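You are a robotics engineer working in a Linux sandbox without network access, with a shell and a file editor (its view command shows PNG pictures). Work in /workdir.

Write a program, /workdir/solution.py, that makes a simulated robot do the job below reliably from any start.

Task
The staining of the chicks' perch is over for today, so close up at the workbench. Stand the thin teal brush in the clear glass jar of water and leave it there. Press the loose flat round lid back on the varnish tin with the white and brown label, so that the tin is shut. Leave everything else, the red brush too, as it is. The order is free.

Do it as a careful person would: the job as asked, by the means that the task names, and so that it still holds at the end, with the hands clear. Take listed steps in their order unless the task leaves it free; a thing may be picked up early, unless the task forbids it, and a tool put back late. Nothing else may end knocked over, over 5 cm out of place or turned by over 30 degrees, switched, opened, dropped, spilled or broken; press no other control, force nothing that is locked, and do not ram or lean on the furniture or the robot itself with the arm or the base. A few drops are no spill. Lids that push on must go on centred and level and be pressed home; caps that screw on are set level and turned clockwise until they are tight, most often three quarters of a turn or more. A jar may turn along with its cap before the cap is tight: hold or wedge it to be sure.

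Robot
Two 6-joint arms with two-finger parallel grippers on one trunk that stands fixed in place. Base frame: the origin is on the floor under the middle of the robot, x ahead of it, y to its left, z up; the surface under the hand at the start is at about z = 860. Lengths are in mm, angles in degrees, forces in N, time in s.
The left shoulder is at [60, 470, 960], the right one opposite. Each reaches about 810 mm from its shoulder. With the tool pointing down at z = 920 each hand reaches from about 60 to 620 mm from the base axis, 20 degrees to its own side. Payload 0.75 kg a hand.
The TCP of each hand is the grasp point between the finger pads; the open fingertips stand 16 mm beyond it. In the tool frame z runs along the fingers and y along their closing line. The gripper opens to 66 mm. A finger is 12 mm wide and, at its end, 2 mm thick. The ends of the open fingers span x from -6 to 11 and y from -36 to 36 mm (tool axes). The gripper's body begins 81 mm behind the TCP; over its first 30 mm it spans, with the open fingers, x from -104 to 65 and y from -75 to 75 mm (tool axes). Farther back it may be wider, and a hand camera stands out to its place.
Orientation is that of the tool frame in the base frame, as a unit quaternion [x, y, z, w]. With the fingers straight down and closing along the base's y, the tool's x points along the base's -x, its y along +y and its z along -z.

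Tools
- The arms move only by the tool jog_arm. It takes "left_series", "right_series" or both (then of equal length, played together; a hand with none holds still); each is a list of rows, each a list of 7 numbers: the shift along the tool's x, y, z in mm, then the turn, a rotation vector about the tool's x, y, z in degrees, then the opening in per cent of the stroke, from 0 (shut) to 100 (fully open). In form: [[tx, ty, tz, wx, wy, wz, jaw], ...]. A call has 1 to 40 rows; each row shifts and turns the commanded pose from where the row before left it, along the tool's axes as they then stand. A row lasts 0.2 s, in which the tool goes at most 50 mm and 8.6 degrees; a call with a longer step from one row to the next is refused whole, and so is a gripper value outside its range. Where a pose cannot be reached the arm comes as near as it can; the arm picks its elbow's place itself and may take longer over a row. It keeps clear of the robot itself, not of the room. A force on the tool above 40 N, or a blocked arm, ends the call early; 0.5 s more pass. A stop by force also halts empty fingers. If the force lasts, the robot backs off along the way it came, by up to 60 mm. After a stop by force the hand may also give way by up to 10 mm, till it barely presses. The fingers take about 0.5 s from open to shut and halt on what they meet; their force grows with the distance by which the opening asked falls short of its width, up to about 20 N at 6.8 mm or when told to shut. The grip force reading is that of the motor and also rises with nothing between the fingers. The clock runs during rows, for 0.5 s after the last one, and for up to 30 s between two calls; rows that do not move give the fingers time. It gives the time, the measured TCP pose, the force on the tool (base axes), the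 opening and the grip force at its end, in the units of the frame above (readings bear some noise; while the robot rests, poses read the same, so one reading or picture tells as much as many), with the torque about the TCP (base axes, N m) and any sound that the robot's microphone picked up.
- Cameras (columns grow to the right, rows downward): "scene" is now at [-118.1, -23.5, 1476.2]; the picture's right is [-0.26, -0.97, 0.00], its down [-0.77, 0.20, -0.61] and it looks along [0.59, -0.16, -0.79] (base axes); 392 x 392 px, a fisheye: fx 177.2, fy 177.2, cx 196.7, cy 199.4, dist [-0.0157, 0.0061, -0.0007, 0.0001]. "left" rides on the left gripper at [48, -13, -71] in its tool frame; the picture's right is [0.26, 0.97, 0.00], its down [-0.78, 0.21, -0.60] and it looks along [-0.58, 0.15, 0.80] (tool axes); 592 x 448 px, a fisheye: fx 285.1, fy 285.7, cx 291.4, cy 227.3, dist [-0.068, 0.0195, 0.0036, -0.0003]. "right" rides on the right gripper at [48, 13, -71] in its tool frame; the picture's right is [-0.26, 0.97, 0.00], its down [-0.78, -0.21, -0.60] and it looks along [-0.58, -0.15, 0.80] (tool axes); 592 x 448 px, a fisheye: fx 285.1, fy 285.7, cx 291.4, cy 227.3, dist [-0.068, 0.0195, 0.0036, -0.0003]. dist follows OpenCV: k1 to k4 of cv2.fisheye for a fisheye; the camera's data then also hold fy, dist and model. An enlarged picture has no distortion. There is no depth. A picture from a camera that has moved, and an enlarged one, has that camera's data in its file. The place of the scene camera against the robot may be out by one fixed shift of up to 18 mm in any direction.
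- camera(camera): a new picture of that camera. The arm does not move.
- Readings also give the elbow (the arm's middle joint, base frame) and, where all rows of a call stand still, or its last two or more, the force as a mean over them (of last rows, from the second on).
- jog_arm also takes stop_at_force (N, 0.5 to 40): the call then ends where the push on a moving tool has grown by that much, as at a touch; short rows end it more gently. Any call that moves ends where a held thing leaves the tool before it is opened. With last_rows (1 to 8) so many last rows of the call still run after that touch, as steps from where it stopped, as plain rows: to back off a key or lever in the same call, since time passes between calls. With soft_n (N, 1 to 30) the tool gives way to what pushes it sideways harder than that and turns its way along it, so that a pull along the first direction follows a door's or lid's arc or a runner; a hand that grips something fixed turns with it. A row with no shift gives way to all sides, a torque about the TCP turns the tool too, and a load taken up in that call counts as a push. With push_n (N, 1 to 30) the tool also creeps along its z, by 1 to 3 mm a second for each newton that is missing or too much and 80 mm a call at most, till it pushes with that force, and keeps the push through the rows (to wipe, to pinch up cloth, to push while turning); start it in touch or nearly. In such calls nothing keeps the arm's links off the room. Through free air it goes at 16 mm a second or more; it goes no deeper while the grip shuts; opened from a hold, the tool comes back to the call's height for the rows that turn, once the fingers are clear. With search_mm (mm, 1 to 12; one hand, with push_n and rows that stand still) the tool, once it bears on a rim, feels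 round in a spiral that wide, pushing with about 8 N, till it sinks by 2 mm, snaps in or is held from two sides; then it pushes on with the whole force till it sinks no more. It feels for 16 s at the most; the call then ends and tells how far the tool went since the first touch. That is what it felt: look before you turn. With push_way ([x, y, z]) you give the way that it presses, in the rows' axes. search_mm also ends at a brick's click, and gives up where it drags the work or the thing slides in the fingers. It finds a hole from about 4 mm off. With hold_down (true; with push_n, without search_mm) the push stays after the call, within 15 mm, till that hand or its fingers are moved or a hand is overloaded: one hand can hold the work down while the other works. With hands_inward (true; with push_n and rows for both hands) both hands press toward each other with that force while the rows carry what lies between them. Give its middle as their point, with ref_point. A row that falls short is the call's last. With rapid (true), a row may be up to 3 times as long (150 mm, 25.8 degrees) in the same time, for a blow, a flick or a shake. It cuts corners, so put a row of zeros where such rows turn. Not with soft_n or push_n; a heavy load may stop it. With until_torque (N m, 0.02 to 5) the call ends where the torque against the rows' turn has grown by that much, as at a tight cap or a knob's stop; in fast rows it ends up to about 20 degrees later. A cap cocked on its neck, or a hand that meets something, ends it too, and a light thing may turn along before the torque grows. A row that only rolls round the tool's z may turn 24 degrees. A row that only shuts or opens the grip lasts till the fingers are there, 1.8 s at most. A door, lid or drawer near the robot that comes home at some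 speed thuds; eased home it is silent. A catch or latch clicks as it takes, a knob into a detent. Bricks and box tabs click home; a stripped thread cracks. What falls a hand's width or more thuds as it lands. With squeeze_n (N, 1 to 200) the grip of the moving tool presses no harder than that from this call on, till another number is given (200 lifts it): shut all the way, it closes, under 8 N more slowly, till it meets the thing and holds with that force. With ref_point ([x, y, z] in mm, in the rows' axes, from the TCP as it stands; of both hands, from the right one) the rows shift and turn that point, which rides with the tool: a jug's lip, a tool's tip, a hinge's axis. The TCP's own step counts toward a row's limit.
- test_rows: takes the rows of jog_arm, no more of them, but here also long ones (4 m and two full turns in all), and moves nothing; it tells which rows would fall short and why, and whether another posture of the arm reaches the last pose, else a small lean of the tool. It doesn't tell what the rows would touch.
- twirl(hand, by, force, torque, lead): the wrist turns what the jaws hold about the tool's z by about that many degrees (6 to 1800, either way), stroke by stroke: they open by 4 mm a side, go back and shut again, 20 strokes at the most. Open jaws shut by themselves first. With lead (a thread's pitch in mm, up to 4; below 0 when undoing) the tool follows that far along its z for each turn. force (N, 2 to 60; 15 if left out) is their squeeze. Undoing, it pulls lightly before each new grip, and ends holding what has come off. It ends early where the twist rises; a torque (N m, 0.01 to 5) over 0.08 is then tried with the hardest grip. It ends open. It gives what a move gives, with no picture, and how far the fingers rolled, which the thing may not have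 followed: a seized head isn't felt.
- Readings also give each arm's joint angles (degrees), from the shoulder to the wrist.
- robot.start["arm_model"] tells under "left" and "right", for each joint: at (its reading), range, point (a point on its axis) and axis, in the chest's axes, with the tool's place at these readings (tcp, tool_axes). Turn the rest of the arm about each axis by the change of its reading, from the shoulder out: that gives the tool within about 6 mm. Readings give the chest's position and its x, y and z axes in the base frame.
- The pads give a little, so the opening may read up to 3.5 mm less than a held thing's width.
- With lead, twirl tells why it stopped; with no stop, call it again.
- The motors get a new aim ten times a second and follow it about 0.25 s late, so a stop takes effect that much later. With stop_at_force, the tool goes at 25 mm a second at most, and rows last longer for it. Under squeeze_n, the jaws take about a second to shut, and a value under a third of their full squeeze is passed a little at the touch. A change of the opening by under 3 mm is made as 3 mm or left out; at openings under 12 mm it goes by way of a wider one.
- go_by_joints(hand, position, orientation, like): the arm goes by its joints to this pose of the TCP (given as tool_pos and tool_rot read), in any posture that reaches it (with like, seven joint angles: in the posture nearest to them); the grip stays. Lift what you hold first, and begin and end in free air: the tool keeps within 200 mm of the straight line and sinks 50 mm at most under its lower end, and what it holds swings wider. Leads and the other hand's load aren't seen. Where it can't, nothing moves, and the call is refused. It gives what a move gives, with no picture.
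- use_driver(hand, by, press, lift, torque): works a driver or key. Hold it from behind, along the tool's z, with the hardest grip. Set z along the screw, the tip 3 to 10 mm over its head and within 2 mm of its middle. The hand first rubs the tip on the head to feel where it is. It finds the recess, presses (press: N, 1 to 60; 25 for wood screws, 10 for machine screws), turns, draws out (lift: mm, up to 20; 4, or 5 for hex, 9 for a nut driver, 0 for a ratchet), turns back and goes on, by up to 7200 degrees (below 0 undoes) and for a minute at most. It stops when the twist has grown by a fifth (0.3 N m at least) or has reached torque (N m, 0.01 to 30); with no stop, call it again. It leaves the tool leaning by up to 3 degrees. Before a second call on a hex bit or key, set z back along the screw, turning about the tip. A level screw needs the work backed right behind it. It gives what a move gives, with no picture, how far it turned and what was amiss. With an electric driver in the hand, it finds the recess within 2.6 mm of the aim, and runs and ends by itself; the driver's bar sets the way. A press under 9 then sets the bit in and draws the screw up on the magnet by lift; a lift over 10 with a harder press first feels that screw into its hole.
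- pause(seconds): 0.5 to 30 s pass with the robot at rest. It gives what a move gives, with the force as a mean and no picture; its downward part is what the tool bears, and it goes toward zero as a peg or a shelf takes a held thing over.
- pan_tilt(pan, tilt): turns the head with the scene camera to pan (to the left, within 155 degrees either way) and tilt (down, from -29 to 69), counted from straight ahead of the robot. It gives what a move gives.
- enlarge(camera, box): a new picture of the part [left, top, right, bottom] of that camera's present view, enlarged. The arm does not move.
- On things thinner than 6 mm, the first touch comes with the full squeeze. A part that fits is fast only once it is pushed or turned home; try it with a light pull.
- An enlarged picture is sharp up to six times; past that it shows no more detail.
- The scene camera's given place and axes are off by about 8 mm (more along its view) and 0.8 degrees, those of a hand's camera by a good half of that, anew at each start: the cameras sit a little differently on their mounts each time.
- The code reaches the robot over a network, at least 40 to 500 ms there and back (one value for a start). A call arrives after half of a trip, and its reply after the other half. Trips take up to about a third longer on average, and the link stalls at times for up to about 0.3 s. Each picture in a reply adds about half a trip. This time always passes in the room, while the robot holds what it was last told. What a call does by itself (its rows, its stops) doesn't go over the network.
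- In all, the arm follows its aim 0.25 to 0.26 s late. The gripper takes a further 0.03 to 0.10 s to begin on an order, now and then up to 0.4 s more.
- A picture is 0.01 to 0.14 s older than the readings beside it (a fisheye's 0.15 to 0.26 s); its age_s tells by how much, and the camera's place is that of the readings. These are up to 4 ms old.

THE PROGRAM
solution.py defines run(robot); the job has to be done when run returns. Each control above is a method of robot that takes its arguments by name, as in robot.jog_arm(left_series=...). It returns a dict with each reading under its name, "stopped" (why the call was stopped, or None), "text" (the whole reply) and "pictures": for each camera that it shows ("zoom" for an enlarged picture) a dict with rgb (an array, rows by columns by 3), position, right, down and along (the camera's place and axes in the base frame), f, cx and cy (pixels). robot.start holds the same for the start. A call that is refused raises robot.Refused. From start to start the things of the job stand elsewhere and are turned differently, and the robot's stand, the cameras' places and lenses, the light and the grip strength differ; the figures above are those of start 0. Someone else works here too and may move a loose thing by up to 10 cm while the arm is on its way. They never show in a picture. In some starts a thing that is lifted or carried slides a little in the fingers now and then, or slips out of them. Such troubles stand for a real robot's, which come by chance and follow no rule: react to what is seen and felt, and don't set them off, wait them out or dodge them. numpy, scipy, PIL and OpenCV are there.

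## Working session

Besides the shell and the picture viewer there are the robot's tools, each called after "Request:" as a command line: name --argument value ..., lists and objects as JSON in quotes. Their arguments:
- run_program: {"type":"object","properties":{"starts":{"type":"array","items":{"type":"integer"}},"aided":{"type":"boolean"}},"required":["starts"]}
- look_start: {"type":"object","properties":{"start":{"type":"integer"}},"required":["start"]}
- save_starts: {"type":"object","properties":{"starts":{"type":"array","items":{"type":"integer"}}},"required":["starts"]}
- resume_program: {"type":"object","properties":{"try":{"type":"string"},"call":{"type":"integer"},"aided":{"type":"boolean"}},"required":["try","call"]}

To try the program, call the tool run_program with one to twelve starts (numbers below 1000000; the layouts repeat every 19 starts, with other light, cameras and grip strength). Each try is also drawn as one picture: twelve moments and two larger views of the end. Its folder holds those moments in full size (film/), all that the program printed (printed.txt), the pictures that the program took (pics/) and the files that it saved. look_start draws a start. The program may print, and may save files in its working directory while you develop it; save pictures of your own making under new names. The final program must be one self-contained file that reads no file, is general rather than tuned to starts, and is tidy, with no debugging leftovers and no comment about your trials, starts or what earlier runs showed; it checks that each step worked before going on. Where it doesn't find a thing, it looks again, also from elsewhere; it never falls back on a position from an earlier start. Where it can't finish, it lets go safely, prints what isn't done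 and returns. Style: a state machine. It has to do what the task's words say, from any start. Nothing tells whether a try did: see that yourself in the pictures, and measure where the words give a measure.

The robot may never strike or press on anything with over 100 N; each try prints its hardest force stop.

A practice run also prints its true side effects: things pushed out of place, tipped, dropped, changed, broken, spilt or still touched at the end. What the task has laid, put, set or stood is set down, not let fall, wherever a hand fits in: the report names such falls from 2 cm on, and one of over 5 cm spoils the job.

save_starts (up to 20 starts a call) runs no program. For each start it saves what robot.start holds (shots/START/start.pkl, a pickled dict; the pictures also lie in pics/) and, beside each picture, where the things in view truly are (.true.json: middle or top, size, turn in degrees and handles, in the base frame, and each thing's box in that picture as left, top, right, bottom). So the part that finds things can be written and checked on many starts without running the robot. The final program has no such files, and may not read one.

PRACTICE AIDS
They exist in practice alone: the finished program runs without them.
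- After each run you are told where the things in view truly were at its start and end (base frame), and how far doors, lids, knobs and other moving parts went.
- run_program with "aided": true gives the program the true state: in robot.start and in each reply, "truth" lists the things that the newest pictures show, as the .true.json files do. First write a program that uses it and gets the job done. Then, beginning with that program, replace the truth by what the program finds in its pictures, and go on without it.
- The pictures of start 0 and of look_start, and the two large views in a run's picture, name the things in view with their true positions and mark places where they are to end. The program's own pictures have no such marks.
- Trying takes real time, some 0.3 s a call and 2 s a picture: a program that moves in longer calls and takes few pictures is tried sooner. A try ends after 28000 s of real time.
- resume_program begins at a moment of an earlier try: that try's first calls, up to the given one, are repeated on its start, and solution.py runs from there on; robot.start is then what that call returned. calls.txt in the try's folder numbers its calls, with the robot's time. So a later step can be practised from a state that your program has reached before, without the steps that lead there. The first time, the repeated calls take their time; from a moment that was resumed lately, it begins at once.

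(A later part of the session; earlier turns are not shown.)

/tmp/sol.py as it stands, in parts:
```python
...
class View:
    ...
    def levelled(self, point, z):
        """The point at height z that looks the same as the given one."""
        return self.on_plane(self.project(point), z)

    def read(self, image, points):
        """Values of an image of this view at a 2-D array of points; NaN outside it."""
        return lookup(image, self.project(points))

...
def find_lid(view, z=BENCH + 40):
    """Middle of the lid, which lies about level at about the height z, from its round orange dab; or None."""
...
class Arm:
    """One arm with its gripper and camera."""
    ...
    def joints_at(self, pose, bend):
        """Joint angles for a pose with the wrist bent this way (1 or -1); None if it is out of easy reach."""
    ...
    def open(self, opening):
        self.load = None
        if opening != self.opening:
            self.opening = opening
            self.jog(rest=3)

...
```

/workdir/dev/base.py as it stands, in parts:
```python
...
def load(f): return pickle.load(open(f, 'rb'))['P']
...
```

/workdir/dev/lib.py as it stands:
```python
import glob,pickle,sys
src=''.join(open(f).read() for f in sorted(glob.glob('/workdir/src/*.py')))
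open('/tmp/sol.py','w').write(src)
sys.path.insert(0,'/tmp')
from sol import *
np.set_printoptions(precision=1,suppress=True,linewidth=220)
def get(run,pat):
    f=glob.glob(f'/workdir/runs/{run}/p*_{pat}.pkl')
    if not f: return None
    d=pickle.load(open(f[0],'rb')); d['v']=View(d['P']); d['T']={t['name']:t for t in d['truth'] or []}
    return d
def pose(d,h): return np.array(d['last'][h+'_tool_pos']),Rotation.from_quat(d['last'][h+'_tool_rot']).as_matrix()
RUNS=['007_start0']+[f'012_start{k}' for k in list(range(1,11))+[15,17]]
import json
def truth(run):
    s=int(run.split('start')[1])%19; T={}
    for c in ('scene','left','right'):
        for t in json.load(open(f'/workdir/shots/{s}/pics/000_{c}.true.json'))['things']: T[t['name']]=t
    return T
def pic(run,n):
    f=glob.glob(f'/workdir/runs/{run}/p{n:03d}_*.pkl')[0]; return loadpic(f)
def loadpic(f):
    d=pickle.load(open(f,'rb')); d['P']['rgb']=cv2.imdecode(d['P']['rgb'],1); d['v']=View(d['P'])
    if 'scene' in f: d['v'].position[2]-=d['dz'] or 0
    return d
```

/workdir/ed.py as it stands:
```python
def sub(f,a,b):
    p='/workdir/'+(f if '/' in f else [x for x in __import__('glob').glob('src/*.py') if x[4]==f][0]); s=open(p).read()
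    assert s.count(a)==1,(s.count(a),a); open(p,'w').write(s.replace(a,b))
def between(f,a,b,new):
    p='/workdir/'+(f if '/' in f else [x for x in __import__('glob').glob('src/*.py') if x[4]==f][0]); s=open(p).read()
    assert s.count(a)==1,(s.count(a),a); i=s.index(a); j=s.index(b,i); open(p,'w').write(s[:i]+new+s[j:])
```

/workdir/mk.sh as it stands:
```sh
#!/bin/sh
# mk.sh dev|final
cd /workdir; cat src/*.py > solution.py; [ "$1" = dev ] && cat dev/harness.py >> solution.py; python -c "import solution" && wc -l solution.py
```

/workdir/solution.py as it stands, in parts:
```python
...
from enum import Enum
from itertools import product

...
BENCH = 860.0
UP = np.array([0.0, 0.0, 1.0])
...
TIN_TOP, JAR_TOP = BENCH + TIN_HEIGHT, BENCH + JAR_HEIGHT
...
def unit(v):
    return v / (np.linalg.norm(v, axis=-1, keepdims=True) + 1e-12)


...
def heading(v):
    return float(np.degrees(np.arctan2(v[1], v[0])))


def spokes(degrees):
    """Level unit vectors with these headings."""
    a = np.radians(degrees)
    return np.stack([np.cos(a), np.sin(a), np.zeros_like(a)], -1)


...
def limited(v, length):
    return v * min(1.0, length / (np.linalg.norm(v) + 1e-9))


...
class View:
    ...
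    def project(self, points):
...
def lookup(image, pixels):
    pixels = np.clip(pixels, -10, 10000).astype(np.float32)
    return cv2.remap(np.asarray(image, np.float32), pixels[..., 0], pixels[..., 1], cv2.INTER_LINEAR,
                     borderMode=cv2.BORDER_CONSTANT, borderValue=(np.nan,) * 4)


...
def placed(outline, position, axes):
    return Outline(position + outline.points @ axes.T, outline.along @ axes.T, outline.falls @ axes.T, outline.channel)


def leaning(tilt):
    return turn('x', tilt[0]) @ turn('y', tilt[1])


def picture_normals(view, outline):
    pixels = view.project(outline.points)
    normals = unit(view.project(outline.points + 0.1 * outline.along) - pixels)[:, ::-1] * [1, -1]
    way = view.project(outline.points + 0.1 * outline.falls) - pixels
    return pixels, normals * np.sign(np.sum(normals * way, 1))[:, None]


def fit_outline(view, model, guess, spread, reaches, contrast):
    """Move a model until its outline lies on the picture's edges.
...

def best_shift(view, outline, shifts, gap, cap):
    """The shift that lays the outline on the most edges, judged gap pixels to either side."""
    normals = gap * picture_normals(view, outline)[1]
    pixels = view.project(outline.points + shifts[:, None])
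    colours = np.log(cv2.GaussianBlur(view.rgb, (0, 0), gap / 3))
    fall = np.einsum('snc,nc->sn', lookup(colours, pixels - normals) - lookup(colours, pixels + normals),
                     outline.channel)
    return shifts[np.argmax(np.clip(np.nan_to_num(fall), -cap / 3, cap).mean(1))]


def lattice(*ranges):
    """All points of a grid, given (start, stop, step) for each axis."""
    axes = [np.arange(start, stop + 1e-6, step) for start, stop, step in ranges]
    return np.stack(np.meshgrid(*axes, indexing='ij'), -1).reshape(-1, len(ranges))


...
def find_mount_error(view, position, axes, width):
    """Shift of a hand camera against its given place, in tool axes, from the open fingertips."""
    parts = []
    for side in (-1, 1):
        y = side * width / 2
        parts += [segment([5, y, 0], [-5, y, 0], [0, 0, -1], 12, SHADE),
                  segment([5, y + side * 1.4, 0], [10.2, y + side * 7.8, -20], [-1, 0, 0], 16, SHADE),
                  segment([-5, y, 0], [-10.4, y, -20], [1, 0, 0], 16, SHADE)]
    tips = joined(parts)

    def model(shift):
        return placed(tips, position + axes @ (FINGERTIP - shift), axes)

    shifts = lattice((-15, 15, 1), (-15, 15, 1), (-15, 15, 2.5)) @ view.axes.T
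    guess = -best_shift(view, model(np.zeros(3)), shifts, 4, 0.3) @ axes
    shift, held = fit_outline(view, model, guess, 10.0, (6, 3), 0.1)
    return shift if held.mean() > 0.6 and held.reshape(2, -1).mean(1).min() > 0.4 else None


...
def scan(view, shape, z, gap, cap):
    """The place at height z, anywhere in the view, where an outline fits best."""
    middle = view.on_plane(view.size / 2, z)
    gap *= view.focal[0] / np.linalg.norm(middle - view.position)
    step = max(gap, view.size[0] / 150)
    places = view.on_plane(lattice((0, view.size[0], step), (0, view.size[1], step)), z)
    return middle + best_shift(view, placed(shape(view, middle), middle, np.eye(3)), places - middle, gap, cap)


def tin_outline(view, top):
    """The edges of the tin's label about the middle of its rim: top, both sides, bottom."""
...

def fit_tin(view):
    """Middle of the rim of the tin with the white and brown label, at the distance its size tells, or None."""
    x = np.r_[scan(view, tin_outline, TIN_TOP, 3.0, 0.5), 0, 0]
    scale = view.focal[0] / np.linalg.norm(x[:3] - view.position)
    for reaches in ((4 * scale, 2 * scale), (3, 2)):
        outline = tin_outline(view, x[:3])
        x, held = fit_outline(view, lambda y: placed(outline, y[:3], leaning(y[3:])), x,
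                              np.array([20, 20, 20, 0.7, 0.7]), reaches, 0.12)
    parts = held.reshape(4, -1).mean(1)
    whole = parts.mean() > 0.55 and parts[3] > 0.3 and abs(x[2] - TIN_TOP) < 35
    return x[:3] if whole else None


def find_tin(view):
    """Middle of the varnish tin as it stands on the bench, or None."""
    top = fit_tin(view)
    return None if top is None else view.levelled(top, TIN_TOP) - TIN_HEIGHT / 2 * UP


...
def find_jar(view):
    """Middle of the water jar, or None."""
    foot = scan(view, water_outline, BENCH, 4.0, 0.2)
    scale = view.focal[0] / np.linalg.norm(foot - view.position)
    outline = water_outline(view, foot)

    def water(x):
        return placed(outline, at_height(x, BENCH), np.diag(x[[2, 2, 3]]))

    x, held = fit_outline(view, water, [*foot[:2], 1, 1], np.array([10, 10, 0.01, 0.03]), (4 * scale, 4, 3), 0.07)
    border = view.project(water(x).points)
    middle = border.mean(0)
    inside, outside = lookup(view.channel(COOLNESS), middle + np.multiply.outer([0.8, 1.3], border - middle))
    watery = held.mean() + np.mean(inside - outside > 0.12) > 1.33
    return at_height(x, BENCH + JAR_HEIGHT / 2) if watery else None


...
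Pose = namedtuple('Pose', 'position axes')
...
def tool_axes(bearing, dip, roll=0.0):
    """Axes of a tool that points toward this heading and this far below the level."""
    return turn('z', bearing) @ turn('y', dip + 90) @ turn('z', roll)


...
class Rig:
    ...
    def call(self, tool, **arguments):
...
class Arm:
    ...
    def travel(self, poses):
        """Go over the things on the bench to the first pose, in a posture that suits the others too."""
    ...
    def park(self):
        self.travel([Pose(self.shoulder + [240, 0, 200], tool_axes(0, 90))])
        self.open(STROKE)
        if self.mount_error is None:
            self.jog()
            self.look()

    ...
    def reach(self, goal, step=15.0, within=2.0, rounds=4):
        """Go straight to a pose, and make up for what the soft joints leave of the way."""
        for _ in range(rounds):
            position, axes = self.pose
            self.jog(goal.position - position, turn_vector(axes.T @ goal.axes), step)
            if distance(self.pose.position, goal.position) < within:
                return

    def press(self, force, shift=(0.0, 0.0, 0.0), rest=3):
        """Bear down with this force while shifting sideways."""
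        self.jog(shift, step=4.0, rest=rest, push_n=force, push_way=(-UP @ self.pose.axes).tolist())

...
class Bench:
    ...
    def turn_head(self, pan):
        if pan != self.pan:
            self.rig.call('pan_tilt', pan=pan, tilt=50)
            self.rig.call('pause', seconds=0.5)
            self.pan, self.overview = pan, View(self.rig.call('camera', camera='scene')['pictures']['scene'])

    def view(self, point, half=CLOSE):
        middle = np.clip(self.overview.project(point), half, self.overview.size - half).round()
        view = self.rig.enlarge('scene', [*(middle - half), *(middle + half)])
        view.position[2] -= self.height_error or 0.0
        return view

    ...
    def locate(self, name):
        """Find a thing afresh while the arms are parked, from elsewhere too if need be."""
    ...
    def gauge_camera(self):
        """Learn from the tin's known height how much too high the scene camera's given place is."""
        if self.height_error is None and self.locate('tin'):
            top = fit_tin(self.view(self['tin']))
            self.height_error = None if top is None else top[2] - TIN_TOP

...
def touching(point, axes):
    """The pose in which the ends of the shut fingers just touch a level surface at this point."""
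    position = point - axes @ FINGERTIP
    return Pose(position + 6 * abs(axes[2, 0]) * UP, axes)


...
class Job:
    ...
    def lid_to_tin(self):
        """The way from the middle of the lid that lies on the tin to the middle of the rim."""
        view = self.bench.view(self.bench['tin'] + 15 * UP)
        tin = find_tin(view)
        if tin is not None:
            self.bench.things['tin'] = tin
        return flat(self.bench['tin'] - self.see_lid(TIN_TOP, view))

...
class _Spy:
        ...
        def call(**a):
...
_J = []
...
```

```bash
cd /workdir && python - <<'EOF'
from ed import *
between('b','def best_shift(','def lattice','''def best_shifts(view, outline, shifts, gap, cap):
    """Shifts that lay the outline on many edges, judged gap pixels to either side; the best first."""
    normals = gap * picture_normals(view, outline)[1]
    pixels = view.project(outline.points + shifts[:, None])
    colours = np.log(cv2.GaussianBlur(view.rgb, (0, 0), gap / 3))
    fall = np.einsum('snc,nc->sn', lookup(colours, pixels - normals) - lookup(colours, pixels + normals),
                     outline.channel)
    shifts = shifts[np.argsort(-np.clip(np.nan_to_num(fall), -cap / 3, cap).mean(1))]
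    while len(shifts):
        yield shifts[0]
        shifts = shifts[np.linalg.norm(shifts - shifts[0], axis=1) > 12]


''')
sub('c','guess = -best_shift(view, model(np.zeros(3)), shifts, 4, 0.3) @ axes','guess = -next(best_shifts(view, model(np.zeros(3)), shifts, 4, 0.3)) @ axes')
sub('c','"""The place at height z, anywhere in the view, where an outline fits best."""','"""Places at height z, anywhere in the view, where an outline fits; the best first."""')
sub('c','    return middle + best_shift(view, placed(shape(view, middle), middle, np.eye(3)), places - middle, gap, cap)',
'''    for shift in best_shifts(view, placed(shape(view, middle), middle, np.eye(3)), places - middle, gap, cap):
        yield middle + shift''')
between('c','def fit_tin(view):','def find_tin','''def fit_tin(view):
    """Middle of the rim of the tin with the white and brown label, at the distance its size tells, or None."""
    for guess in islice(scan(view, tin_outline, TIN_TOP, 3.0, 0.5), 4):
        x = np.r_[guess, 0, 0]
        scale = view.focal[0] / np.linalg.norm(guess - view.position)
        for reaches in ((4 * scale, 2 * scale), (3, 2)):
            outline = tin_outline(view, x[:3])
            x, held = fit_outline(view, lambda y: placed(outline, y[:3], leaning(y[3:])), x,
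                                  np.array([20, 20, 20, 0.7, 0.7]), reaches, 0.12)
        top, left, right, bottom = held.reshape(4, -1).mean(1)
        if top + left + right + 2 * bottom > 2.9 and bottom > 0.3 and abs(x[2] - TIN_TOP) < 35:
            return x[:3]
    return None


''')
sub('c','foot = scan(view, water_outline, BENCH, 4.0, 0.2)','foot = next(scan(view, water_outline, BENCH, 4.0, 0.2))')
sub('a','from itertools import product','from itertools import islice, product')
EOF
cat > dev/tin_eval.py <<'EOF'
import sys; sys.path.insert(0,'dev')
from lib import *
for run in sys.argv[1:]:
  out=[]
  for f in sorted(glob.glob(f'runs/{run}/p*_scene.pkl')):
    d=loadpic(f); v=d['v']; t=d['T'].get('tin') or truth(run)['wood varnish tin']['centre']
    px=v.project(np.array(t[:3],float))
    if not (0.3<px[0]/v.size[0]<0.7 and 0.3<px[1]/v.size[1]<0.7): continue
    r=find_tin(v); out.append(f[-13:-10]+':'+('None' if r is None else '%.1f,%.1f'%tuple(r[:2]-t[:2])))
  print(run,*out)
EOF
python dev/tin_eval.py 015_start0 016_start0
cat > dev/x1.py <<'EOF'

def run(robot):
    J = Job(_Spy(robot)); _J.append(J); b = J.bench; arm = J.arms[1]
    J.rig.call('pause', seconds=0.5); arm.opening = 22.
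    b.turn_head(0); arm.park(); b.gauge_camera(); b.locate('tin'); b.locate('lid')
    axes = tool_axes(-41, 90); off = np.array([3.4, -1.1, 0])
    way = J.lid_to_tin(); spot = 27 * spokes(heading(way) - 125)
    p = touching(b['lid'] + off + spot + 1.5 * UP, axes)
    arm.travel([Pose(p.position + 50 * UP, axes)]); arm.opening = 0.
    arm.reach(Pose(p.position + 8 * UP, axes)); arm.press(3, rest=8)
    for k in range(7):
        m = J.lid_to_tin(); print('MISS', m)
        if np.linalg.norm(m) < 1.3: break
        arm.press(3, limited(0.7 * m, 15))
    u = unit(way)
    arm.reach(Pose(arm.pose.position + 15 * UP, axes), step=5); print('MISS', J.lid_to_tin())
    p = touching(b['lid'] + off + 1.5 * UP, axes); arm.reach(Pose(p.position + 8 * UP, axes))
    for f in (3, 6, 9, 12, 16, 22):
        arm.press(f, rest=8)
    arm.reach(Pose(arm.pose.position + 60 * UP, axes), step=5); print('MISS', J.lid_to_tin())
EOF
./mk.sh dev; cat dev/x1.py >> solution.py
```

```text
015_start0 010:-4.6,7.7 011:-5.4,7.8 012:-5.1,8.0 013:-1.7,6.3 025:-1.4,5.4 027:None 067:-2.1,6.2 070:-0.5,5.1 072:-1.7,5.4 074:-1.9,3.2 077:-1.8,6.2 078:-2.2,6.0 084:-1.8,6.1 085:-2.0,6.1 088:-1.9,6.1 091:-1.8,6.1 093:-2.2,5.8 095:-2.7,6.1 097:-1.6,5.8 099:-1.7,6.6 101:-2.0,5.7 103:-1.4,6.7 105:-1.7,6.7 107:-1.1,6.5 109:-1.3,6.3 111:-2.0,6.2 113:-2.0,6.3 115:-1.8,5.4 117:-1.0,5.5 121:-2.1,6.3 125:-2.0,6.1 127:-2.0,6.1 129:-2.0,6.0 131:-2.1,6.1 133:-2.1,6.2 135:-2.1,6.1 137:-2.1,6.1 139:-2.1,6.2 141:-2.2,6.2 143:-2.1,6.2 145:-2.1,6.1 147:-2.1,6.2 149:-2.1,6.2 151:1.9,4.3 153:-0.5,5.3 157:-1.6,6.4 159:-1.3,6.3 161:-1.5,6.3 164:-1.3,6.3 165:-1.6,6.4 168:-1.3,6.3 171:-1.3,6.3 173:-1.3,6.3 175:-1.4,6.3 177:-1.9,6.1 179:-2.0,5.8 181:-1.5,5.8 183:-1.9,6.0 185:-2.2,6.0 187:-2.2,6.4 189:-1.7,5.7 191:-1.5,6.2 193:-1.5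,6.3 195:-1.5,5.7 197:-1.4,6.5 199:-1.8,6.0 201:-2.2,6.0 205:-2.5,5.6 207:-2.6,5.5 209:-2.2,5.5 212:-2.3,5.5 213:-2.3,5.6 216:-2.3,5.5 221:-2.3,5.5 223:-2.2,5.6 225:-2.2,5.6 227:-2.1,5.5 229:-1.5,6.2 231:-1.9,6.4 233:-2.3,6.2 235:-2.7,6.2 237:-2.6,5.4 239:-1.9,5.7 241:-2.0,6.0 243:-1.8,5.6 245:-2.3,6.1 247:-2.4,5.5 249:-1.8,6.2 251:-1.7,6.1 255:-2.7,6.0 257:-2.5,5.9 259:-2.3,6.1 262:-2.5,6.0 263:-2.6,6.0 266:-2.5,6.0 270:-2.5,6.0 272:-2.3,6.1 274:-2.3,6.1 276:-2.1,6.2 278:-2.5,6.1 280:-2.1,6.1 282:-1.8,6.0 284:-1.6,6.2 286:-1.5,6.0 288:-2.2,5.6 290:-2.4,5.5 292:-1.6,5.5 294:-2.1,6.2 296:-2.4,6.1 298:-2.1,5.4 300:-2.6,5.3 304:-2.2,5.4 306:-2.2,5.4 308:-2.4,5.3 311:-2.2,5.4 312:-2.1,5.4 315:-2.2,5.4 319:-2.3,5.4 321:-2.3,5.3 323:-2.4,5.3 325:-2.3,5.3 327:-2.4,5.3 329:-2.3,5.3 331:-2.5,5.8 333:-2.1,6.2 335:-2.3,5.8 337:-2.1,5.8 339:-2.1,5.7 341:-2.5,5.3 343:-2.4,6.0 345:-2.7,5.6 347:-2.4,6.0 349:-2.8,6.0 353:-2.1,6.2 355:-2.6,6.1 357:-2.6,6.0 360:-2.5,6.1 361:-2.1,6.2 364:-2.5,6.0 369:-2.5,6.0 371:-2.6,6.0 373:-2.6,6.1 375:-2.5,6.1 377:-3.0,6.1 379:-2.9,5.5 381:-3.1,6.0 385:-2.9,6.1 387:-2.6,6.1 389:-3.0,5.9 390:-2.9,6.1 392:-2.6,6.0 394:-2.9,6.1 396:-2.5,6.1 405:-2.9,6.1 429:-2.9,6.1 431:-2.6,6.1 439:-2.9,6.1 462:-2.9,6.1 464:-2.6,6.1 472:-2.9,6.0 495:-2.9,6.1 497:-2.6,6.1 505:-2.9,6.1 529:-2.9,6.1 531:-2.6,6.1 539:-3.0,6.1 552:-2.9,6.0 554:-2.6,6.1 564:-2.9,6.1
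016_start0 012:-6.4,4.7 024:-9.1,6.9 040:-4.2,7.5 052:-8.8,6.9 068:-5.6,6.9 069:-5.5,7.6
1246 solution.py
```

Request:
resume_program --try "015_start0" --call 76 --aided true

```text
start 0: the program ran to its end; ended at 129 s after 50 calls; force stops 0; side effects: none; picture: runs/017_start0/film.png
truly, at the start (base frame, mm): teal brush middle [302.0, 244.0, 865.0], turned -90.0 degrees; water jar middle [415.0, 93.0, 915.0], turned 65.0 degrees; wood varnish tin middle [408.0, -257.0, 918.0], turned 91.0 degrees; lid middle [290.0, -140.0, 862.0], turned -90.0 degrees; short perch rail middle [535.0, 360.0, 879.0], turned -89.0 degrees; stain cup middle [560.0, -70.0, 896.0], turned -90.0 degrees; open stain tin middle [550.0, -440.0, 918.0], turned -90.0 degrees; right bench drawer middle [416.0, -190.0, 730.0], slid to 0.0 (shut 0.0, open 330.0)
truly, at the end (base frame, mm): teal brush middle [302.0, 244.0, 865.0], turned -90.0 degrees; water jar middle [415.0, 93.0, 915.0], turned 65.0 degrees; wood varnish tin middle [409.0, -257.0, 918.0], turned 91.0 degrees; lid middle [409.0, -257.0, 979.0], turned -80.0 degrees; open stain tin middle [550.0, -440.0, 918.0], turned -90.0 degrees; stain cup middle [560.0, -70.0, 896.0], turned -90.0 degrees; stirring stick middle [655.0, -255.0, 862.0], turned 0.0 degrees; right bench drawer middle [416.0, -190.0, 730.0], slid to 0.0 (shut 0.0, open 330.0); short perch rail middle [535.0, 360.0, 879.0], turned -89.0 degrees
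truly, parts that move: right bench drawer slides from 0 (shut) to 330 (open) mm: 0 at the start, 0 to 0 on the way, 0 at the end
<press<run 3 [385.1, -279.5, 995.9] F [-11.5, -3.2, 14.9] w 0.0 lid=[390, -259, 979, -81, 0, 977]
#28 pic scene enlarge<view<lid_to_tin
      find_tin [404.5, -250.7, 918.5]
      find_lid [392.9, -255.7, 972.1]
MISS [18.4  1.5 -0. ]
#29 t96.4 r jog<press<run 3 [396.1, -276.0, 995.7] F [-15.6, -4.1, 16.0] w 0.0 lid=[401, -255, 979, -81, 0, 977]
#30 pic scene enlarge<view<lid_to_tin
      find_tin [405.5, -250.6, 918.5]
      find_lid [403.8, -251.7, 972.9]
MISS [ 7.8 -1.9 -0. ]
#31 t98.2 r jog<press<run 3 [403.8, -277.9, 996.3] F [-14.2, -4.4, 13.6] w 0.0 lid=[408, -257, 979, -81, 0, 977] heard: snap
#32 pic scene enlarge<view<lid_to_tin lid=[408, -257, 979, -80, 0, 977]
      find_tin [405.5, -250.5, 918.5]
      find_lid [409.0, -252.2, 976.0]
MISS [-0.5  0.1 -0. ]
#33 t100.1 r jog<reach<run  [405.3, -279.2, 996.7] F [-13.3, -6.5, -4.5] w 0.0 lid=[408, -257, 979, -80, 0, 978]
#34 t101.7 r jog<reach<run  [405.2, -279.7, 1003.1] F [-6.5, -2.8, -9.7] w 0.0 lid=[408, -257, 979, -81, 0, 978]
#35 t103.1 r jog<reach<run  [405.1, -278.5, 1008.2] F [3.2, 1.6, -4.4] w 0.0
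#36 t104.3 r jog<reach<run  [405.2, -277.1, 1013.2] F [10.7, 4.9, 0.3] w 0.0
#37 pic scene enlarge<view<lid_to_tin
      find_tin [405.4, -250.5, 918.5]
      find_lid [407.4, -251.5, 977.6]
MISS [-0.5  0.2 -0. ]
#38 t105.9 r jog<reach<run  [408.3, -257.0, 1014.6] F [-13.2, -9.9, -6.2] w 0.0
#39 t107.1 r jog<reach<run  [411.2, -254.1, 1004.7] F [-14.2, -8.6, -7.5] w 0.0
#40 t109.5 r jog<press<run 3 [413.2, -252.4, 996.7] F [9.5, 5.3, 17.9] w 0.0 lid=[408, -257, 979, -80, 0, 978]
#41 t111.8 r jog<press<run 6 [413.2, -252.4, 996.7] F [3.5, 1.2, 11.2] w 0.0
#42 t114.2 r jog<press<run 9 [413.3, -252.3, 996.7] F [6.5, 3.9, 19.2] w 0.0
#43 t116.5 r jog<press<run 12 [413.3, -252.3, 996.7] F [6.3, 3.3, 19.6] w 0.0
#44 t118.9 r jog<press<run 16 [413.4, -252.3, 996.6] F [5.1, 2.0, 24.9] w 0.0 tin=[409, -257, 918, 91, 0] lid=[409, -257, 979, -80, 0, 977]
#45 t121.3 r jog<press<run 22 [413.5, -252.3, 996.5] F [5.4, 3.3, 31.2] w 0.0
#46 t124.6 r jog<reach<run  [413.5, -252.9, 1034.9] F [-14.5, -9.7, -9.1] w 0.0 lid=[409, -257, 979, -80, 0, 978]
#47 t126.6 r jog<reach<run  [415.4, -250.3, 1047.4] F [-5.6, -3.5, -9.2] w 0.0
#48 t128.0 r jog<reach<run  [415.3, -250.4, 1056.4] F [17.5, 12.1, 8.8] w 0.0
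#49 t129.1 r jog<reach<run  [413.0, -252.4, 1056.8] F [16.9, 11.8, 8.3] w 0.0
#50 pic scene enlarge<view<lid_to_tin
      find_tin [405.7, -250.3, 918.5]
      find_lid [409.0, -251.9, 976.5]
MISS [-0.7  0.4 -0. ]
```

```bash
cd /workdir && cat > dev/miss.py <<'EOF'
import sys,re; sys.path.insert(0,'dev')
from lib import *
run=sys.argv[1]
L=open(f'runs/{run}/printed.txt').read().splitlines()
for l in L:
    m=re.match(r'#(\d+) pic scene .*lid_to_tin',l)
    if m:
        d=pic(run,int(m[1])); v=d['v']; t=find_tin(v); ld=find_lid(v,TIN_TOP)
        print('(%s)'%('?' if t is None or ld is None else '%.1f,%.1f'%tuple((v.levelled(ld,TIN_TOP+2)-t)[:2])),end=' ')
    m=re.match(r'#(\d+) t\S+ . jog<press\S* (\S+) .*F \[.*, (\S+)\] w',l)
    if m: print(f'p{float(m[2]):.0f}:{float(m[3]):.0f}'+('SNAP' if 'snap' in l else ''),end=' ' if float(m[2])<20 else '\n')
EOF
python dev/miss.py 015_start0 | awk '{n=NF; print $1,$2," ... ",$(n-3),$(n-2),$(n-1),$n}'
```

```text
p4:5 p4:10  ...  p4:12 (-0.4,0.2) p14:33 p27:35
p4:7 (3.0,0.2)  ...  p4:7 (3.0,0.2) p14:32 p27:35
p4:8 (4.3,0.0)  ...  p3:11 p3:10 p3:6 p3:11
```

```bash
cd /workdir && python dev/miss.py 015_start0 | cut -c1-1500; grep -n "press" runs/015_start0/printed.txt | sed -n 18,32p | cut -c1-200; wc runs/015_start0/printed.txt
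```

```text
p4:5 p4:10 p4:12 p4:11 (-28.7,-4.2) p4:6 (-28.7,-3.8) p4:13 (-10.9,0.4) p4:14 (-5.2,2.1) p4:12 (-4.9,1.8) p4:14 (-5.1,1.7) p4:14 (-5.0,1.4) p4:14 (-5.0,1.3) p4:12 (-5.1,1.1) p4:16 (-5.1,0.9) p4:14 (-4.8,0.7) p4:13 (-4.8,0.6) p4:13 (-3.5,1.2) p4:12 (-0.4,0.2) p14:33 p27:35
p4:7 (3.0,0.2) p14:32 p27:35
p4:8 (4.3,0.0) p4:6 (3.1,-1.1) p4:8 (0.5,-2.8) p4:13 (-0.7,-3.3) p4:14 (-0.9,-3.2) p4:9 (-1.6,-2.8) p4:13 (-2.0,-2.4) p4:16 (-4.0,-0.2) p4:8 (-5.3,1.3) p4:18 (-5.2,2.1) p4:11 (-5.1,2.5) p4:16 (-4.7,2.5) p4:13 (-4.3,2.3) p4:14 (-7.8,3.6) p4:21 (-3.4,1.2) (-4.0,1.3) p4:10 (-4.2,1.4) p4:16 (-4.1,1.3) p4:10 (-4.1,1.3) p4:16 (-4.2,1.2) p4:10 (-4.3,1.1) p4:14 (-4.3,0.9) p4:12 (-4.2,0.7) p4:16 (-4.3,0.6) p4:14 (-4.2,0.4) p4:13 (-4.2,0.3) p4:12 (-4.3,0.2) p4:15 (-4.2,0.1) p4:15 (-4.2,-0.1) p4:15 (-4.1,-0.2) p4:15 (-4.2,-0.2) (-4.2,-0.2) p4:11 (-4.4,-0.1) p4:11 (-4.3,-0.0) p4:11 (-4.3,-0.1) p4:19 (-4.3,-0.2) p4:8 (-4.2,-0.4) p4:14 (-4.2,-0.4) p4:12 (-4.2,-0.6) p4:17 (-4.2,-0.7) p4:11 (-4.2,-0.7) p4:14 (-4.1,-0.9) p4:14 (-4.1,-1.0) p4:13 (-4.0,-1.0) p4:14 (-4.1,-1.1) p4:15 (-4.1,-1.1) p4:17 (-4.1,-1.2) (-4.0,-1.2) p4:14 (-4.3,-1.0) p4:11 (-4.3,-1.0) p4:23 (-4.2,-1.0) p4:11 (-4.0,-1.2) p4:20 (-4.1,-1.3) p4:16 (-4.1,-1.3) p4:20 (-4.1,-1.4) p4:18 (-4.0,-1.6) p4:15 (-3.8,-1.7) p4:18 (-4.0,-1.7) p4:14 (-3.9,-1.8) p4:15 (-3.9,-1.8) p4:18 (-3.9,-1.9) p4:21 (-3.9,-1.9) p4:18 (-3.7,-2.0) (-3.7,-2.0) p4:12 (-3.9,-1.8) p4:6 (-3.8,-1.9) p4:22 (-3.8,-1.9) p4:9 (-3.8,-1.9) p4:27 (-3.7,-2.1) p4:12 (-3.7,-2.1) p4:27 (-3.7,-2.2) p4:13 (-3.6,-2.2) p4:16 (-3.5,-2.3) p4:17 (-3.5,-2.3) p4:21 (-3.5,-2.3) p4:25 (-3.4,-2.3) p4:20 (-3.4,-2.5) p4:28 (-3.4,-2.5) p4:26 (-3.2,-2.6) (-3.3,-2.6) p4:13 (-3.8,-2.5) p4:3 (-3.6,-2.5) p4:21 (-3.5,-2.4) p4:12 (-3.5,-2.4) p4:23 (-3.5,-2.5) p4:16 (-48.1,112.1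) (-48.2,112.3)
195:#116 t107.5 r jog<press<slide_lid 4.0 [447.6, -289.3, 995.5] F [-21.5, -3.4, 12.4] w 0.0 tin=[431, -265, 919, 104, 0] lid=[431, -265, 979, -60, 0, 977]
199:#118 t110.2 r jog<press<press_lid 14.0 [450.6, -289.5, 995.6] F [-0.8, 3.4, 32.7] w 0.0 tin=[432, -266, 919, 105, 0] lid=[434, -265, 979, -60, 0, 977]
200:#119 t112.5 r jog<press<press_lid 27.0 [451.2, -289.5, 995.4] F [1.3, 4.4, 34.7] w 0.0 lid=[435, -265, 979, -60, 0, 977]
201:#120 t114.9 r jog<press<press_lid 4.0 [451.2, -289.5, 995.8] F [-13.7, -2.3, 7.1] w 0.0 tin=[432, -266, 918, 105, 0] lid=[435, -266, 979, -60, 0, 977]
205:#122 t117.6 r jog<press<press_lid 14.0 [452.1, -289.5, 995.5] F [3.5, 5.2, 31.8] w 0.0 tin=[432, -266, 919, 105, 0] lid=[435, -266, 979, -59, 0, 977]
206:#123 t120.0 r jog<press<press_lid 27.0 [452.6, -289.7, 995.5] F [5.9, 5.2, 35.3] w 0.0 lid=[436, -266, 979, -59, 0, 977]
207:#124 t122.4 r jog<press<press_lid 4.0 [452.5, -289.8, 995.9] F [-10.3, -1.8, 7.5] w 0.0 tin=[432, -266, 918, 105, 0]
211:#126 t124.3 r jog<press<slide_lid 4.0 [450.9, -291.1, 996.0] F [-2.4, 0.4, 6.1] w 0.0 lid=[434, -267, 979, -59, 0, 977]
215:#128 t126.1 r jog<press<slide_lid 4.0 [447.9, -292.8, 996.1] F [5.4, 1.7, 8.2] w 0.0 lid=[432, -269, 979, -59, 0, 977]
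219:#130 t127.9 r jog<press<slide_lid 4.0 [447.4, -292.8, 996.1] F [11.6, 1.8, 13.4] w 0.0 lid=[431, -269, 979, -60, 0, 977]
223:#132 t129.6 r jog<press<slide_lid 4.0 [447.1, -292.6, 996.1] F [14.2, 2.3, 13.9] w 0.0
227:#134 t131.3 r jog<press<slide_lid 4.0 [446.2, -292.0, 996.2] F [9.4, -0.9, 9.0] w 0.0 lid=[430, -269, 979, -60, 0, 977]
231:#136 t132.9 r jog<press<slide_lid 4.0 [445.8, -291.5, 996.2] F [12.4, -1.6, 13.4] w 0.0 lid=[430, -268, 979, -60, 0, 977]
235:#138 t134.7 r jog<press<slide_lid 4.0 [443.7, -289.3, 996.0] F [13.5, 0.6, 16.0] w 0.0 lid=[428, -266, 979, -60, 0, 977]
239:#140 t136.3 r jog<press<slide_lid 4.0 [442.3, -287.3, 996.0] F [-1.1, -3.5, 7.6] w 0.0 lid=[426, -264, 979, -60, 1, 976]
 1030  8725 61986 runs/015_start0/printed.txt
```

```bash
cd /workdir && grep -E "^#(89|90|92|94|96|98) |PLAN slide" runs/015_start0/printed.txt | head -9| cut -c1-200; grep -E "^#(2[0-9]) t" runs/017_start0/printed.txt | cut -c1-200; grep -v "^$" runs/011_start0/printed.txt | cut -c1-220 | tail -32
```

```text
  PLAN slide the lid right cost/room [58.9, 22.6] z [0.0, 0.0, -10.0] q [53.3, 8.5, 100.7, -0.0, 70.8, 44.7] off [0.0, 0.0, 0.0]
  PLAN slide the lid right cost/room [38.2, 285.1] z [0.0, -0.0, -10.0] q [32.1, 1.1, 87.4, -0.0, 91.5, 72.9] off [-7.6, 8.3, -0.0]
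#89 t80.5 r jog<reach<touch_lid  [382.9, -285.1, 1009.3] F [1.9, 2.2, 7.5] w 0.0
#90 t81.7 r jog<reach<touch_lid  [383.9, -286.7, 1004.0] F [-0.7, -0.6, 2.8] w 0.0
#92 t84.1 r jog<press<touch_lid 4.0 [383.5, -287.4, 995.7] F [-2.4, -1.3, 6.4] w 0.0
#94 t86.8 r jog<press<slide_lid 4.0 [401.2, -283.4, 995.4] F [-18.8, -6.9, 13.1] w 0.0 lid=[397, -257, 979, -80, 1, 976]
#96 t89.0 r jog<press<slide_lid 4.0 [409.7, -281.9, 995.6] F [-20.7, -6.9, 13.5] w 0.0 tin=[409, -257, 918, 92, 0] lid=[404, -255, 979, -79, 1, 976]
#98 t90.9 r jog<press<slide_lid 4.0 [412.6, -282.3, 995.4] F [-22.6, -7.5, 12.0] w 0.0 tin=[411, -258, 919, 93, 0] lid=[406, -256, 979, -77, 1, 975]
  PLAN slide the lid right cost/room [42.3, 294.7] z [0.0, -0.0, -10.0] q [25.7, 10.6, 75.0, -0.0, 94.3, 66.3] off [5.7, -2.3, 0.0]
#20 t84.3 r travel<run<<module>  [370.3, -283.1, 1046.7] F [2.7, 1.2, 7.9] w 65.6
#21 t85.9 r jog<reach<run  [367.9, -282.5, 1003.0] F [2.0, 0.9, 7.9] w 0.0
#22 t87.0 r jog<reach<run  [368.2, -282.0, 1001.9] F [-4.6, -1.8, 2.0] w 0.0
#23 t88.2 r jog<reach<run  [368.5, -282.2, 1001.7] F [-9.7, -5.2, -2.5] w 0.0
#24 t89.4 r jog<reach<run  [371.8, -282.9, 1004.7] F [-11.3, -5.4, -6.5] w 0.0
#25 t91.7 r jog<press<run 3 [374.3, -281.2, 996.7] F [2.3, 1.5, 6.7] w 0.0
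#27 t94.0 r jog<press<run 3 [385.1, -279.5, 995.9] F [-11.5, -3.2, 14.9] w 0.0 lid=[390, -259, 979, -81, 0, 977]
#29 t96.4 r jog<press<run 3 [396.1, -276.0, 995.7] F [-15.6, -4.1, 16.0] w 0.0 lid=[401, -255, 979, -81, 0, 977]
touch [-6. -5. 61.] 0 [977.0, 980.0] [ 406.5 -261.4  996.1] 12.9 []
drag [-6. -4. 61.] 0 [977.0, 980.0] [ 406.6 -261.4  996.1] 13.4 []
press [-5. -4. 61.] 0 [977.0, 980.0] [ 406.7 -261.3  996.3] 32.5 []
drag [-6. -5. 61.] 0 [977.0, 980.0] [ 406.1 -261.7  996.3] -1.6 []
press [-5. -4. 61.] 0 [977.0, 980.0] [ 407.5 -260.8  996.1] 34.2 []
drag [-5. -4. 61.] 0 [977.0, 980.0] [ 407.5 -260.9  996.3] -1.3 []
press [-4. -3. 61.] 0 [977.0, 980.0] [ 409.1 -260.   995.8] 33.1 []
drag [-4. -3. 61.] 0 [977.0, 980.0] [ 408.6 -260.4  996.4] -1.5 []
press [-4. -3. 61.] 0 [977.0, 980.0] [ 410.  -259.3  995.8] 34.4 []
drag [-4. -3. 61.] 0 [977.0, 980.0] [ 409.8 -259.5  996.2] -1.6 []
press [ 0.  0. 61.] 0 [977.0, 981.0] [ 413.2 -256.9  996.8] 33.6 ['heard: snap']
drag [ 0.  0. 61.] 0 [978.0, 981.0] [ 411.9 -257.7  997.1] -0.6 []
press [ 0.  0. 61.] 0 [977.0, 981.0] [ 412.2 -257.5  997. ] 34.1 []
done [ 0.  0. 61.] 0 [978.0, 981.0] [ 411.1 -258.2  996.9] -2.0 []
end [ 0.  0. 61.] 0 [978.0, 981.0] [ 409.6 -257.5 1046.7] -7.3 []
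{'name': 'lid', 'centre': [409.0, -257.0, 979.0], 'size': [105.0, 105.0, 4.0], 'yaw': -96.0, 'tilt': 0, 'foot_top_z': [978.0, 981.0]}
```

```bash
cd /workdir && grep -h PLAN runs/014_start0/printed.txt runs/015_start0/printed.txt | awk '!s[$2$3$4]++ || /stand|take/' | cut -c1-200 | head -12; cat dev/plans.py; grep -h "refused" runs/015_start0/printed.txt | head -3
```

```text
  PLAN slide the lid right cost/room [58.9, 22.1] z [0.0, 0.0, -10.0] q [53.3, 8.4, 100.8, -0.0, 70.8, 44.8] off [0.0, 0.0, 0.0]
  PLAN pinch the lid right cost/room [77.5, 172.2] z [8.7, 0.0, -5.0] q [105.9, 16.1, 119.6, -58.1, 78.9, -133.2] off [4.2, 1.4, 0.0]
  PLAN lay the lid on the tin right cost/room [4.1, 306.2] z [9.8, 1.7, -0.7] q [70.0, -12.3, 151.3, 69.0, -67.7, 52.1] off [-7.8, 8.1, -0.0]
  PLAN take the brush left cost/room [129.4, 84.3] z [-0.0, 0.0, -10.0] q [43.3, -3.0, 110.8, -0.0, 72.2, 133.4] off [0.0, 0.0, 0.0]
  PLAN stand the brush in the jar left cost/room [4.1, 33.0] z [1.8, -9.7, -1.4] q [29.6, 2.3, 99.0, 89.1, 49.1, -98.0] off [2.3, -2.4, 0.0]
  PLAN take the brush left cost/room [129.6, 84.5] z [-0.0, 0.0, -10.0] q [43.2, -2.9, 110.7, -0.0, 72.2, 133.2] off [0.0, 0.0, 0.0]
  PLAN stand the brush in the jar left cost/room [7.5, 29.5] z [-0.8, -9.9, -1.4] q [26.1, 11.6, 87.0, -95.1, -67.5, 84.0] off [4.9, -4.0, 0.0]
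  PLAN take the brush left cost/room [129.6, 80.9] z [0.0, 0.0, -10.0] q [43.8, -1.7, 109.3, -0.0, 72.4, 131.0] off [4.9, -4.0, 0.0]
  PLAN stand the brush in the jar left cost/room [7.5, 29.6] z [-0.8, -9.9, -1.4] q [26.1, 11.6, 86.8, -95.2, -67.4, 84.2] off [4.8, -4.3, 0.0]
  PLAN take the brush left cost/room [129.6, 82.1] z [0.0, 0.0, -10.0] q [44.6, -2.6, 110.3, -0.0, 72.3, 128.8] off [4.8, -4.3, 0.0]
  PLAN stand the brush in the jar left cost/room [7.5, 29.7] z [-0.8, -9.9, -1.4] q [26.1, 11.7, 87.0, -95.1, -67.4, 83.9] off [4.9, -4.7, 0.0]
  PLAN take the brush left cost/room [129.6, 82.1] z [0.0, 0.0, -10.0] q [45.2, -2.9, 110.7, -0.0, 72.2, 126.5] off [4.9, -4.7, 0.0]
import sys,time; sys.path.insert(0,'/workdir/dev')
from lib import *
Arm.joints=property(lambda s:np.array([0,0,90,0,70,0]))
class O: position=np.array([-110,0,1480.])
def mk(s):
    T=truth(f'start{s}'); arms=[Arm(None,'left'),Arm(None,'right')]; b=Bench(None,arms); b.overview=O
    br=T['teal brush']; b.things=dict(tin=np.array(T['wood varnish tin']['centre']),jar=np.array(T['water jar']['centre']),lid=np.array(T['lid']['centre']),brush=br['centre']+np.outer([-99.5,99.5],spokes(br['yaw'])))
    return b
def d(p):
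    z=p.poses[0].axes[:,2]; q=p.arm.posture(p.poses); assert distance(p.arm.pose_at(q).position,p.poses[0].position)<.01 and np.allclose(p.arm.pose_at(q).axes,p.poses[0].axes,atol=1e-6)
    return f'{p.arm.name[0]} az{heading(z):.0f} dip{-np.degrees(np.arcsin(np.clip(z[2],-1,1))):.0f} q{q[3:].round().astype(int).tolist()}'
def allplans(b,edge):
    o=[]
    def t(f):
        try: p=f(); o.append(d(p)); return p
        except Setback as e: o.append('FAIL '+str(e)[29:])
    p=t(lambda:plan_grasp(b))
    if p:
        ax=p.poses[1].axes; way=unit(b['brush'][1]-b['brush'][0]); p.arm.load=np.array([3.5,0,11])+np.outer([-32,167],unit(way@ax*[1,0,1])); t(lambda:plan_standing(b,p.arm))
    g=b['lid'].copy(); g[0]=edge+19
    t(lambda:plan_slide(b,b['lid'],g,b.walls('jar','tin'))); b.things['lid']=g
    p=t(lambda:plan_pinch(b))
    if p:
        p.arm.load=np.array([[0,0,49.5]]); p=t(lambda:plan_laying(b,p.arm))
        if p: t(lambda:plan_slide(b,laying_place(b['tin'],p.poses[0].axes),at_height(b['tin'],979),b.walls('jar')))
    return o
if __name__=='__main__':
    for s in range(19): b=mk(s); print(s,' | '.join(allplans(b,b['lid'][0]-80)))
stand_brush: go_by_joints was refused: it found no way there; nothing moved
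stand_brush: go_by_joints was refused: it found no way there; nothing moved
stand_brush: go_by_joints was refused: it found no way there; nothing moved
```

```bash
cd /workdir && python - <<'EOF'
import sys; sys.path.insert(0,'dev')
from lib import *
for n in (44,51,56,67,70,74,84):
    d=pic('015_start0',n); print(n,d['last']['right_joint angles'],d['last']['right_tool_pos'])
EOF
sed -n 46,50p runs/015_start0/calls.txt | cut -c1-330;  sed -n 62,66p runs/015_start0/calls.txt | cut -c1-330
```

```text
46 35.0 s go_by_joints
47 37.0 s go_by_joints
48 38.9 s go_by_joints
49 40.2 s go_by_joints
50 41.3 s jog_arm
62 50.2 s jog_arm
63 51.6 s jog_arm
64 54.2 s jog_arm
65 55.4 s go_by_joints
66 57.0 s go_by_jointsTraceback (most recent call last):
  File "<stdin>", line 4, in <module>
KeyError: 'right_joint angles'
```

```bash
cd /workdir && grep -E "^#(4[5-9]|50|6[0-9]|7[0-9]|8[0-3]) t" runs/015_start0/printed.txt | cut -c1-170; python - <<'EOF'
import sys; sys.path.insert(0,'dev')
from lib import *
a=Arm(None,'right'); ax=tool_axes(10,4,90)
for p in ([335,-268,1022],[335,-268,982],[285,-277,982]):
    print([a.joints_at(Pose(np.array(p,float),ax),b) for b in (1,-1)])
d=pickle.load(open('shots/0/start.pkl','rb')); print([j['range'] for j in d['arm_model']['right']['joints']] if 'joints' in d['arm_model']['right'] else d['arm_model']['right'])
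EOF
```

```text
#45 t33.9 r jog<open<begin  [226.5, -163.8, 925.6] F [-1.3, -2.4, -9.1] w 65.6
#46 t35.0 r travel<begin<pinch_lid  [223.8, -168.5, 1030.7] F [3.7, 9.8, 1.6] w 65.6
#47 t37.0 r travel<begin<pinch_lid  [185.4, -177.1, 1037.9] F [3.5, 12.8, 3.9] w 65.6
#48 t38.9 r travel<begin<pinch_lid  [139.6, -147.0, 1057.5] F [1.2, 2.9, 5.7] w 65.6
#49 t40.2 r travel<begin<pinch_lid  [135.6, -134.3, 916.7] F [-0.2, 4.2, 5.1] w 65.6
#50 t41.3 r jog<begin<pinch_lid  [136.0, -134.4, 914.5] F [1.9, -2.1, 2.7] w 65.6
#60 t48.1 r jog<reach<pinch_lid  [164.2, -122.3, 864.9] F [-2.8, 1.3, 4.8] w 39.6
#61 t48.9 r jog<reach<pinch_lid  [164.3, -122.5, 864.7] F [-1.8, 3.0, 4.8] w 39.6
#62 t50.2 r jog<pinch_lid<w  [164.4, -124.1, 866.0] F [-1.8, 10.0, -9.5] w 25.6
#63 t51.6 r jog<pinch_lid<w  [165.0, -123.6, 876.0] F [-1.5, 10.1, -5.2] w 6.2 lid=[231, -141, 868, -91, 7, 859]
#64 t54.2 r jog<reach<pinch_lid  [173.1, -130.5, 932.7] F [0.8, -3.3, -9.1] w 2.4 lid=[233, -149, 906, -91, 29, 878]
#65 t55.4 r travel<lay_lid<w  [175.2, -147.3, 1065.8] F [-3.5, 12.3, 1.7] w 2.4 lid=[233, -152, 1031, -92, 41, 982]
#66 t57.0 r travel<lay_lid<w  [323.7, -253.6, 1088.9] F [2.4, 12.9, 0.0] w 2.4 lid=[391, -262, 1085, -81, 5, 1079]
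#69 t59.4 r jog<reach<lay_lid  [324.1, -255.8, 1030.7] F [2.5, 1.6, 7.7] w 2.4 lid=[392, -263, 1031, -80, 3, 1026]
#71 t62.2 r jog<reach<lay_lid  [313.2, -254.1, 995.7] F [3.4, 2.2, 7.5] w 2.4 lid=[381, -262, 998, -80, 2, 993]
#73 t64.2 r jog<reach<lay_lid  [311.6, -254.1, 981.3] F [2.6, 2.8, 8.1] w 2.4 lid=[379, -261, 983, -81, 3, 979]
#75 t66.2 r jog<open<lay_lid  [310.8, -254.1, 980.8] F [3.6, 0.3, 7.7] w 21.6 lid=[379, -261, 979, -81, 0, 977]
#76 t68.5 r jog<lay_lid<w  [261.9, -261.3, 978.3] F [2.3, 10.2, -8.4] w 21.6
#79 t71.1 r jog<open<begin  [261.7, -261.6, 978.3] F [0.7, 10.8, -8.4] w 65.6
#80 t72.7 r travel<begin<touch_lid  [259.7, -333.6, 1118.6] F [-4.5, 5.3, -3.7] w 65.6
#81 t74.7 r travel<begin<touch_lid  [301.6, -351.6, 1076.4] F [-5.0, -8.9, -6.7] w 65.6
#82 t76.6 r travel<begin<touch_lid  [367.6, -276.9, 1061.1] F [-13.1, -7.6, -9.3] w 65.6
#83 t77.8 r jog<begin<touch_lid  [367.6, -276.4, 1061.4] F [-8.7, -4.6, -5.7] w 65.6
[array([  64.9,  -12.7,  152.7, -115.8,   65. , -125.5]), array([ 64.9, -12.7, 152.7,  64.2, -65. ,  54.5])]
[array([  64.9,   -2.4,  155. , -120.3,   71. , -113.5]), array([ 64.9,  -2.4, 155. ,  59.7, -71. ,  66.5])]
[array([  79.8,   -6.1,  159.7, -106.5,   77.5, -115.3]), array([ 79.8,  -6.1, 159.7,  73.5, -77.5,  64.7])]
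{'at': [49.47, 5.55, 0.0, 64.23, 0.03, 110.83, 49.37], 'range': [[-175.0, 175.0], [-104.0, 70.0], [0.0, 0.0], [2.0, 178.0], [-175.0, 175.0], [-105.0, 126.0], [-175.0, 175.0]], 'point': [[60.0, -470.0, -48.0], [60.0, -470.0, 0.0], [60.0, -470.0, 0.0], [117.4, -402.9, 292.8], [239.3, -260.2, 361.9], [300.3, -188.9, 396.5], [299.5, -189.7, 291.7]], 'axis': [[0.0, 0.0, 1.0], [-0.7601, 0.6498, 0.0], [0.0, 0.0, 0.0], [-0.7601, 0.6498, 0.0], [0.6098, 0.7133, 0.3455], [-0.7602, 0.6497, 0.0005], [-0.0074, -0.0079, -0.9999]], 'slides': [False, False, False, False, False, False, False], 'tcp': [298.9, -190.5, 196.8], 'tool_axes': [[-1.0, -0.0012, 0.0066], [-0.0013, 1.0, -0.0079], [-0.0066, -0.0079, -0.9999]]}
```

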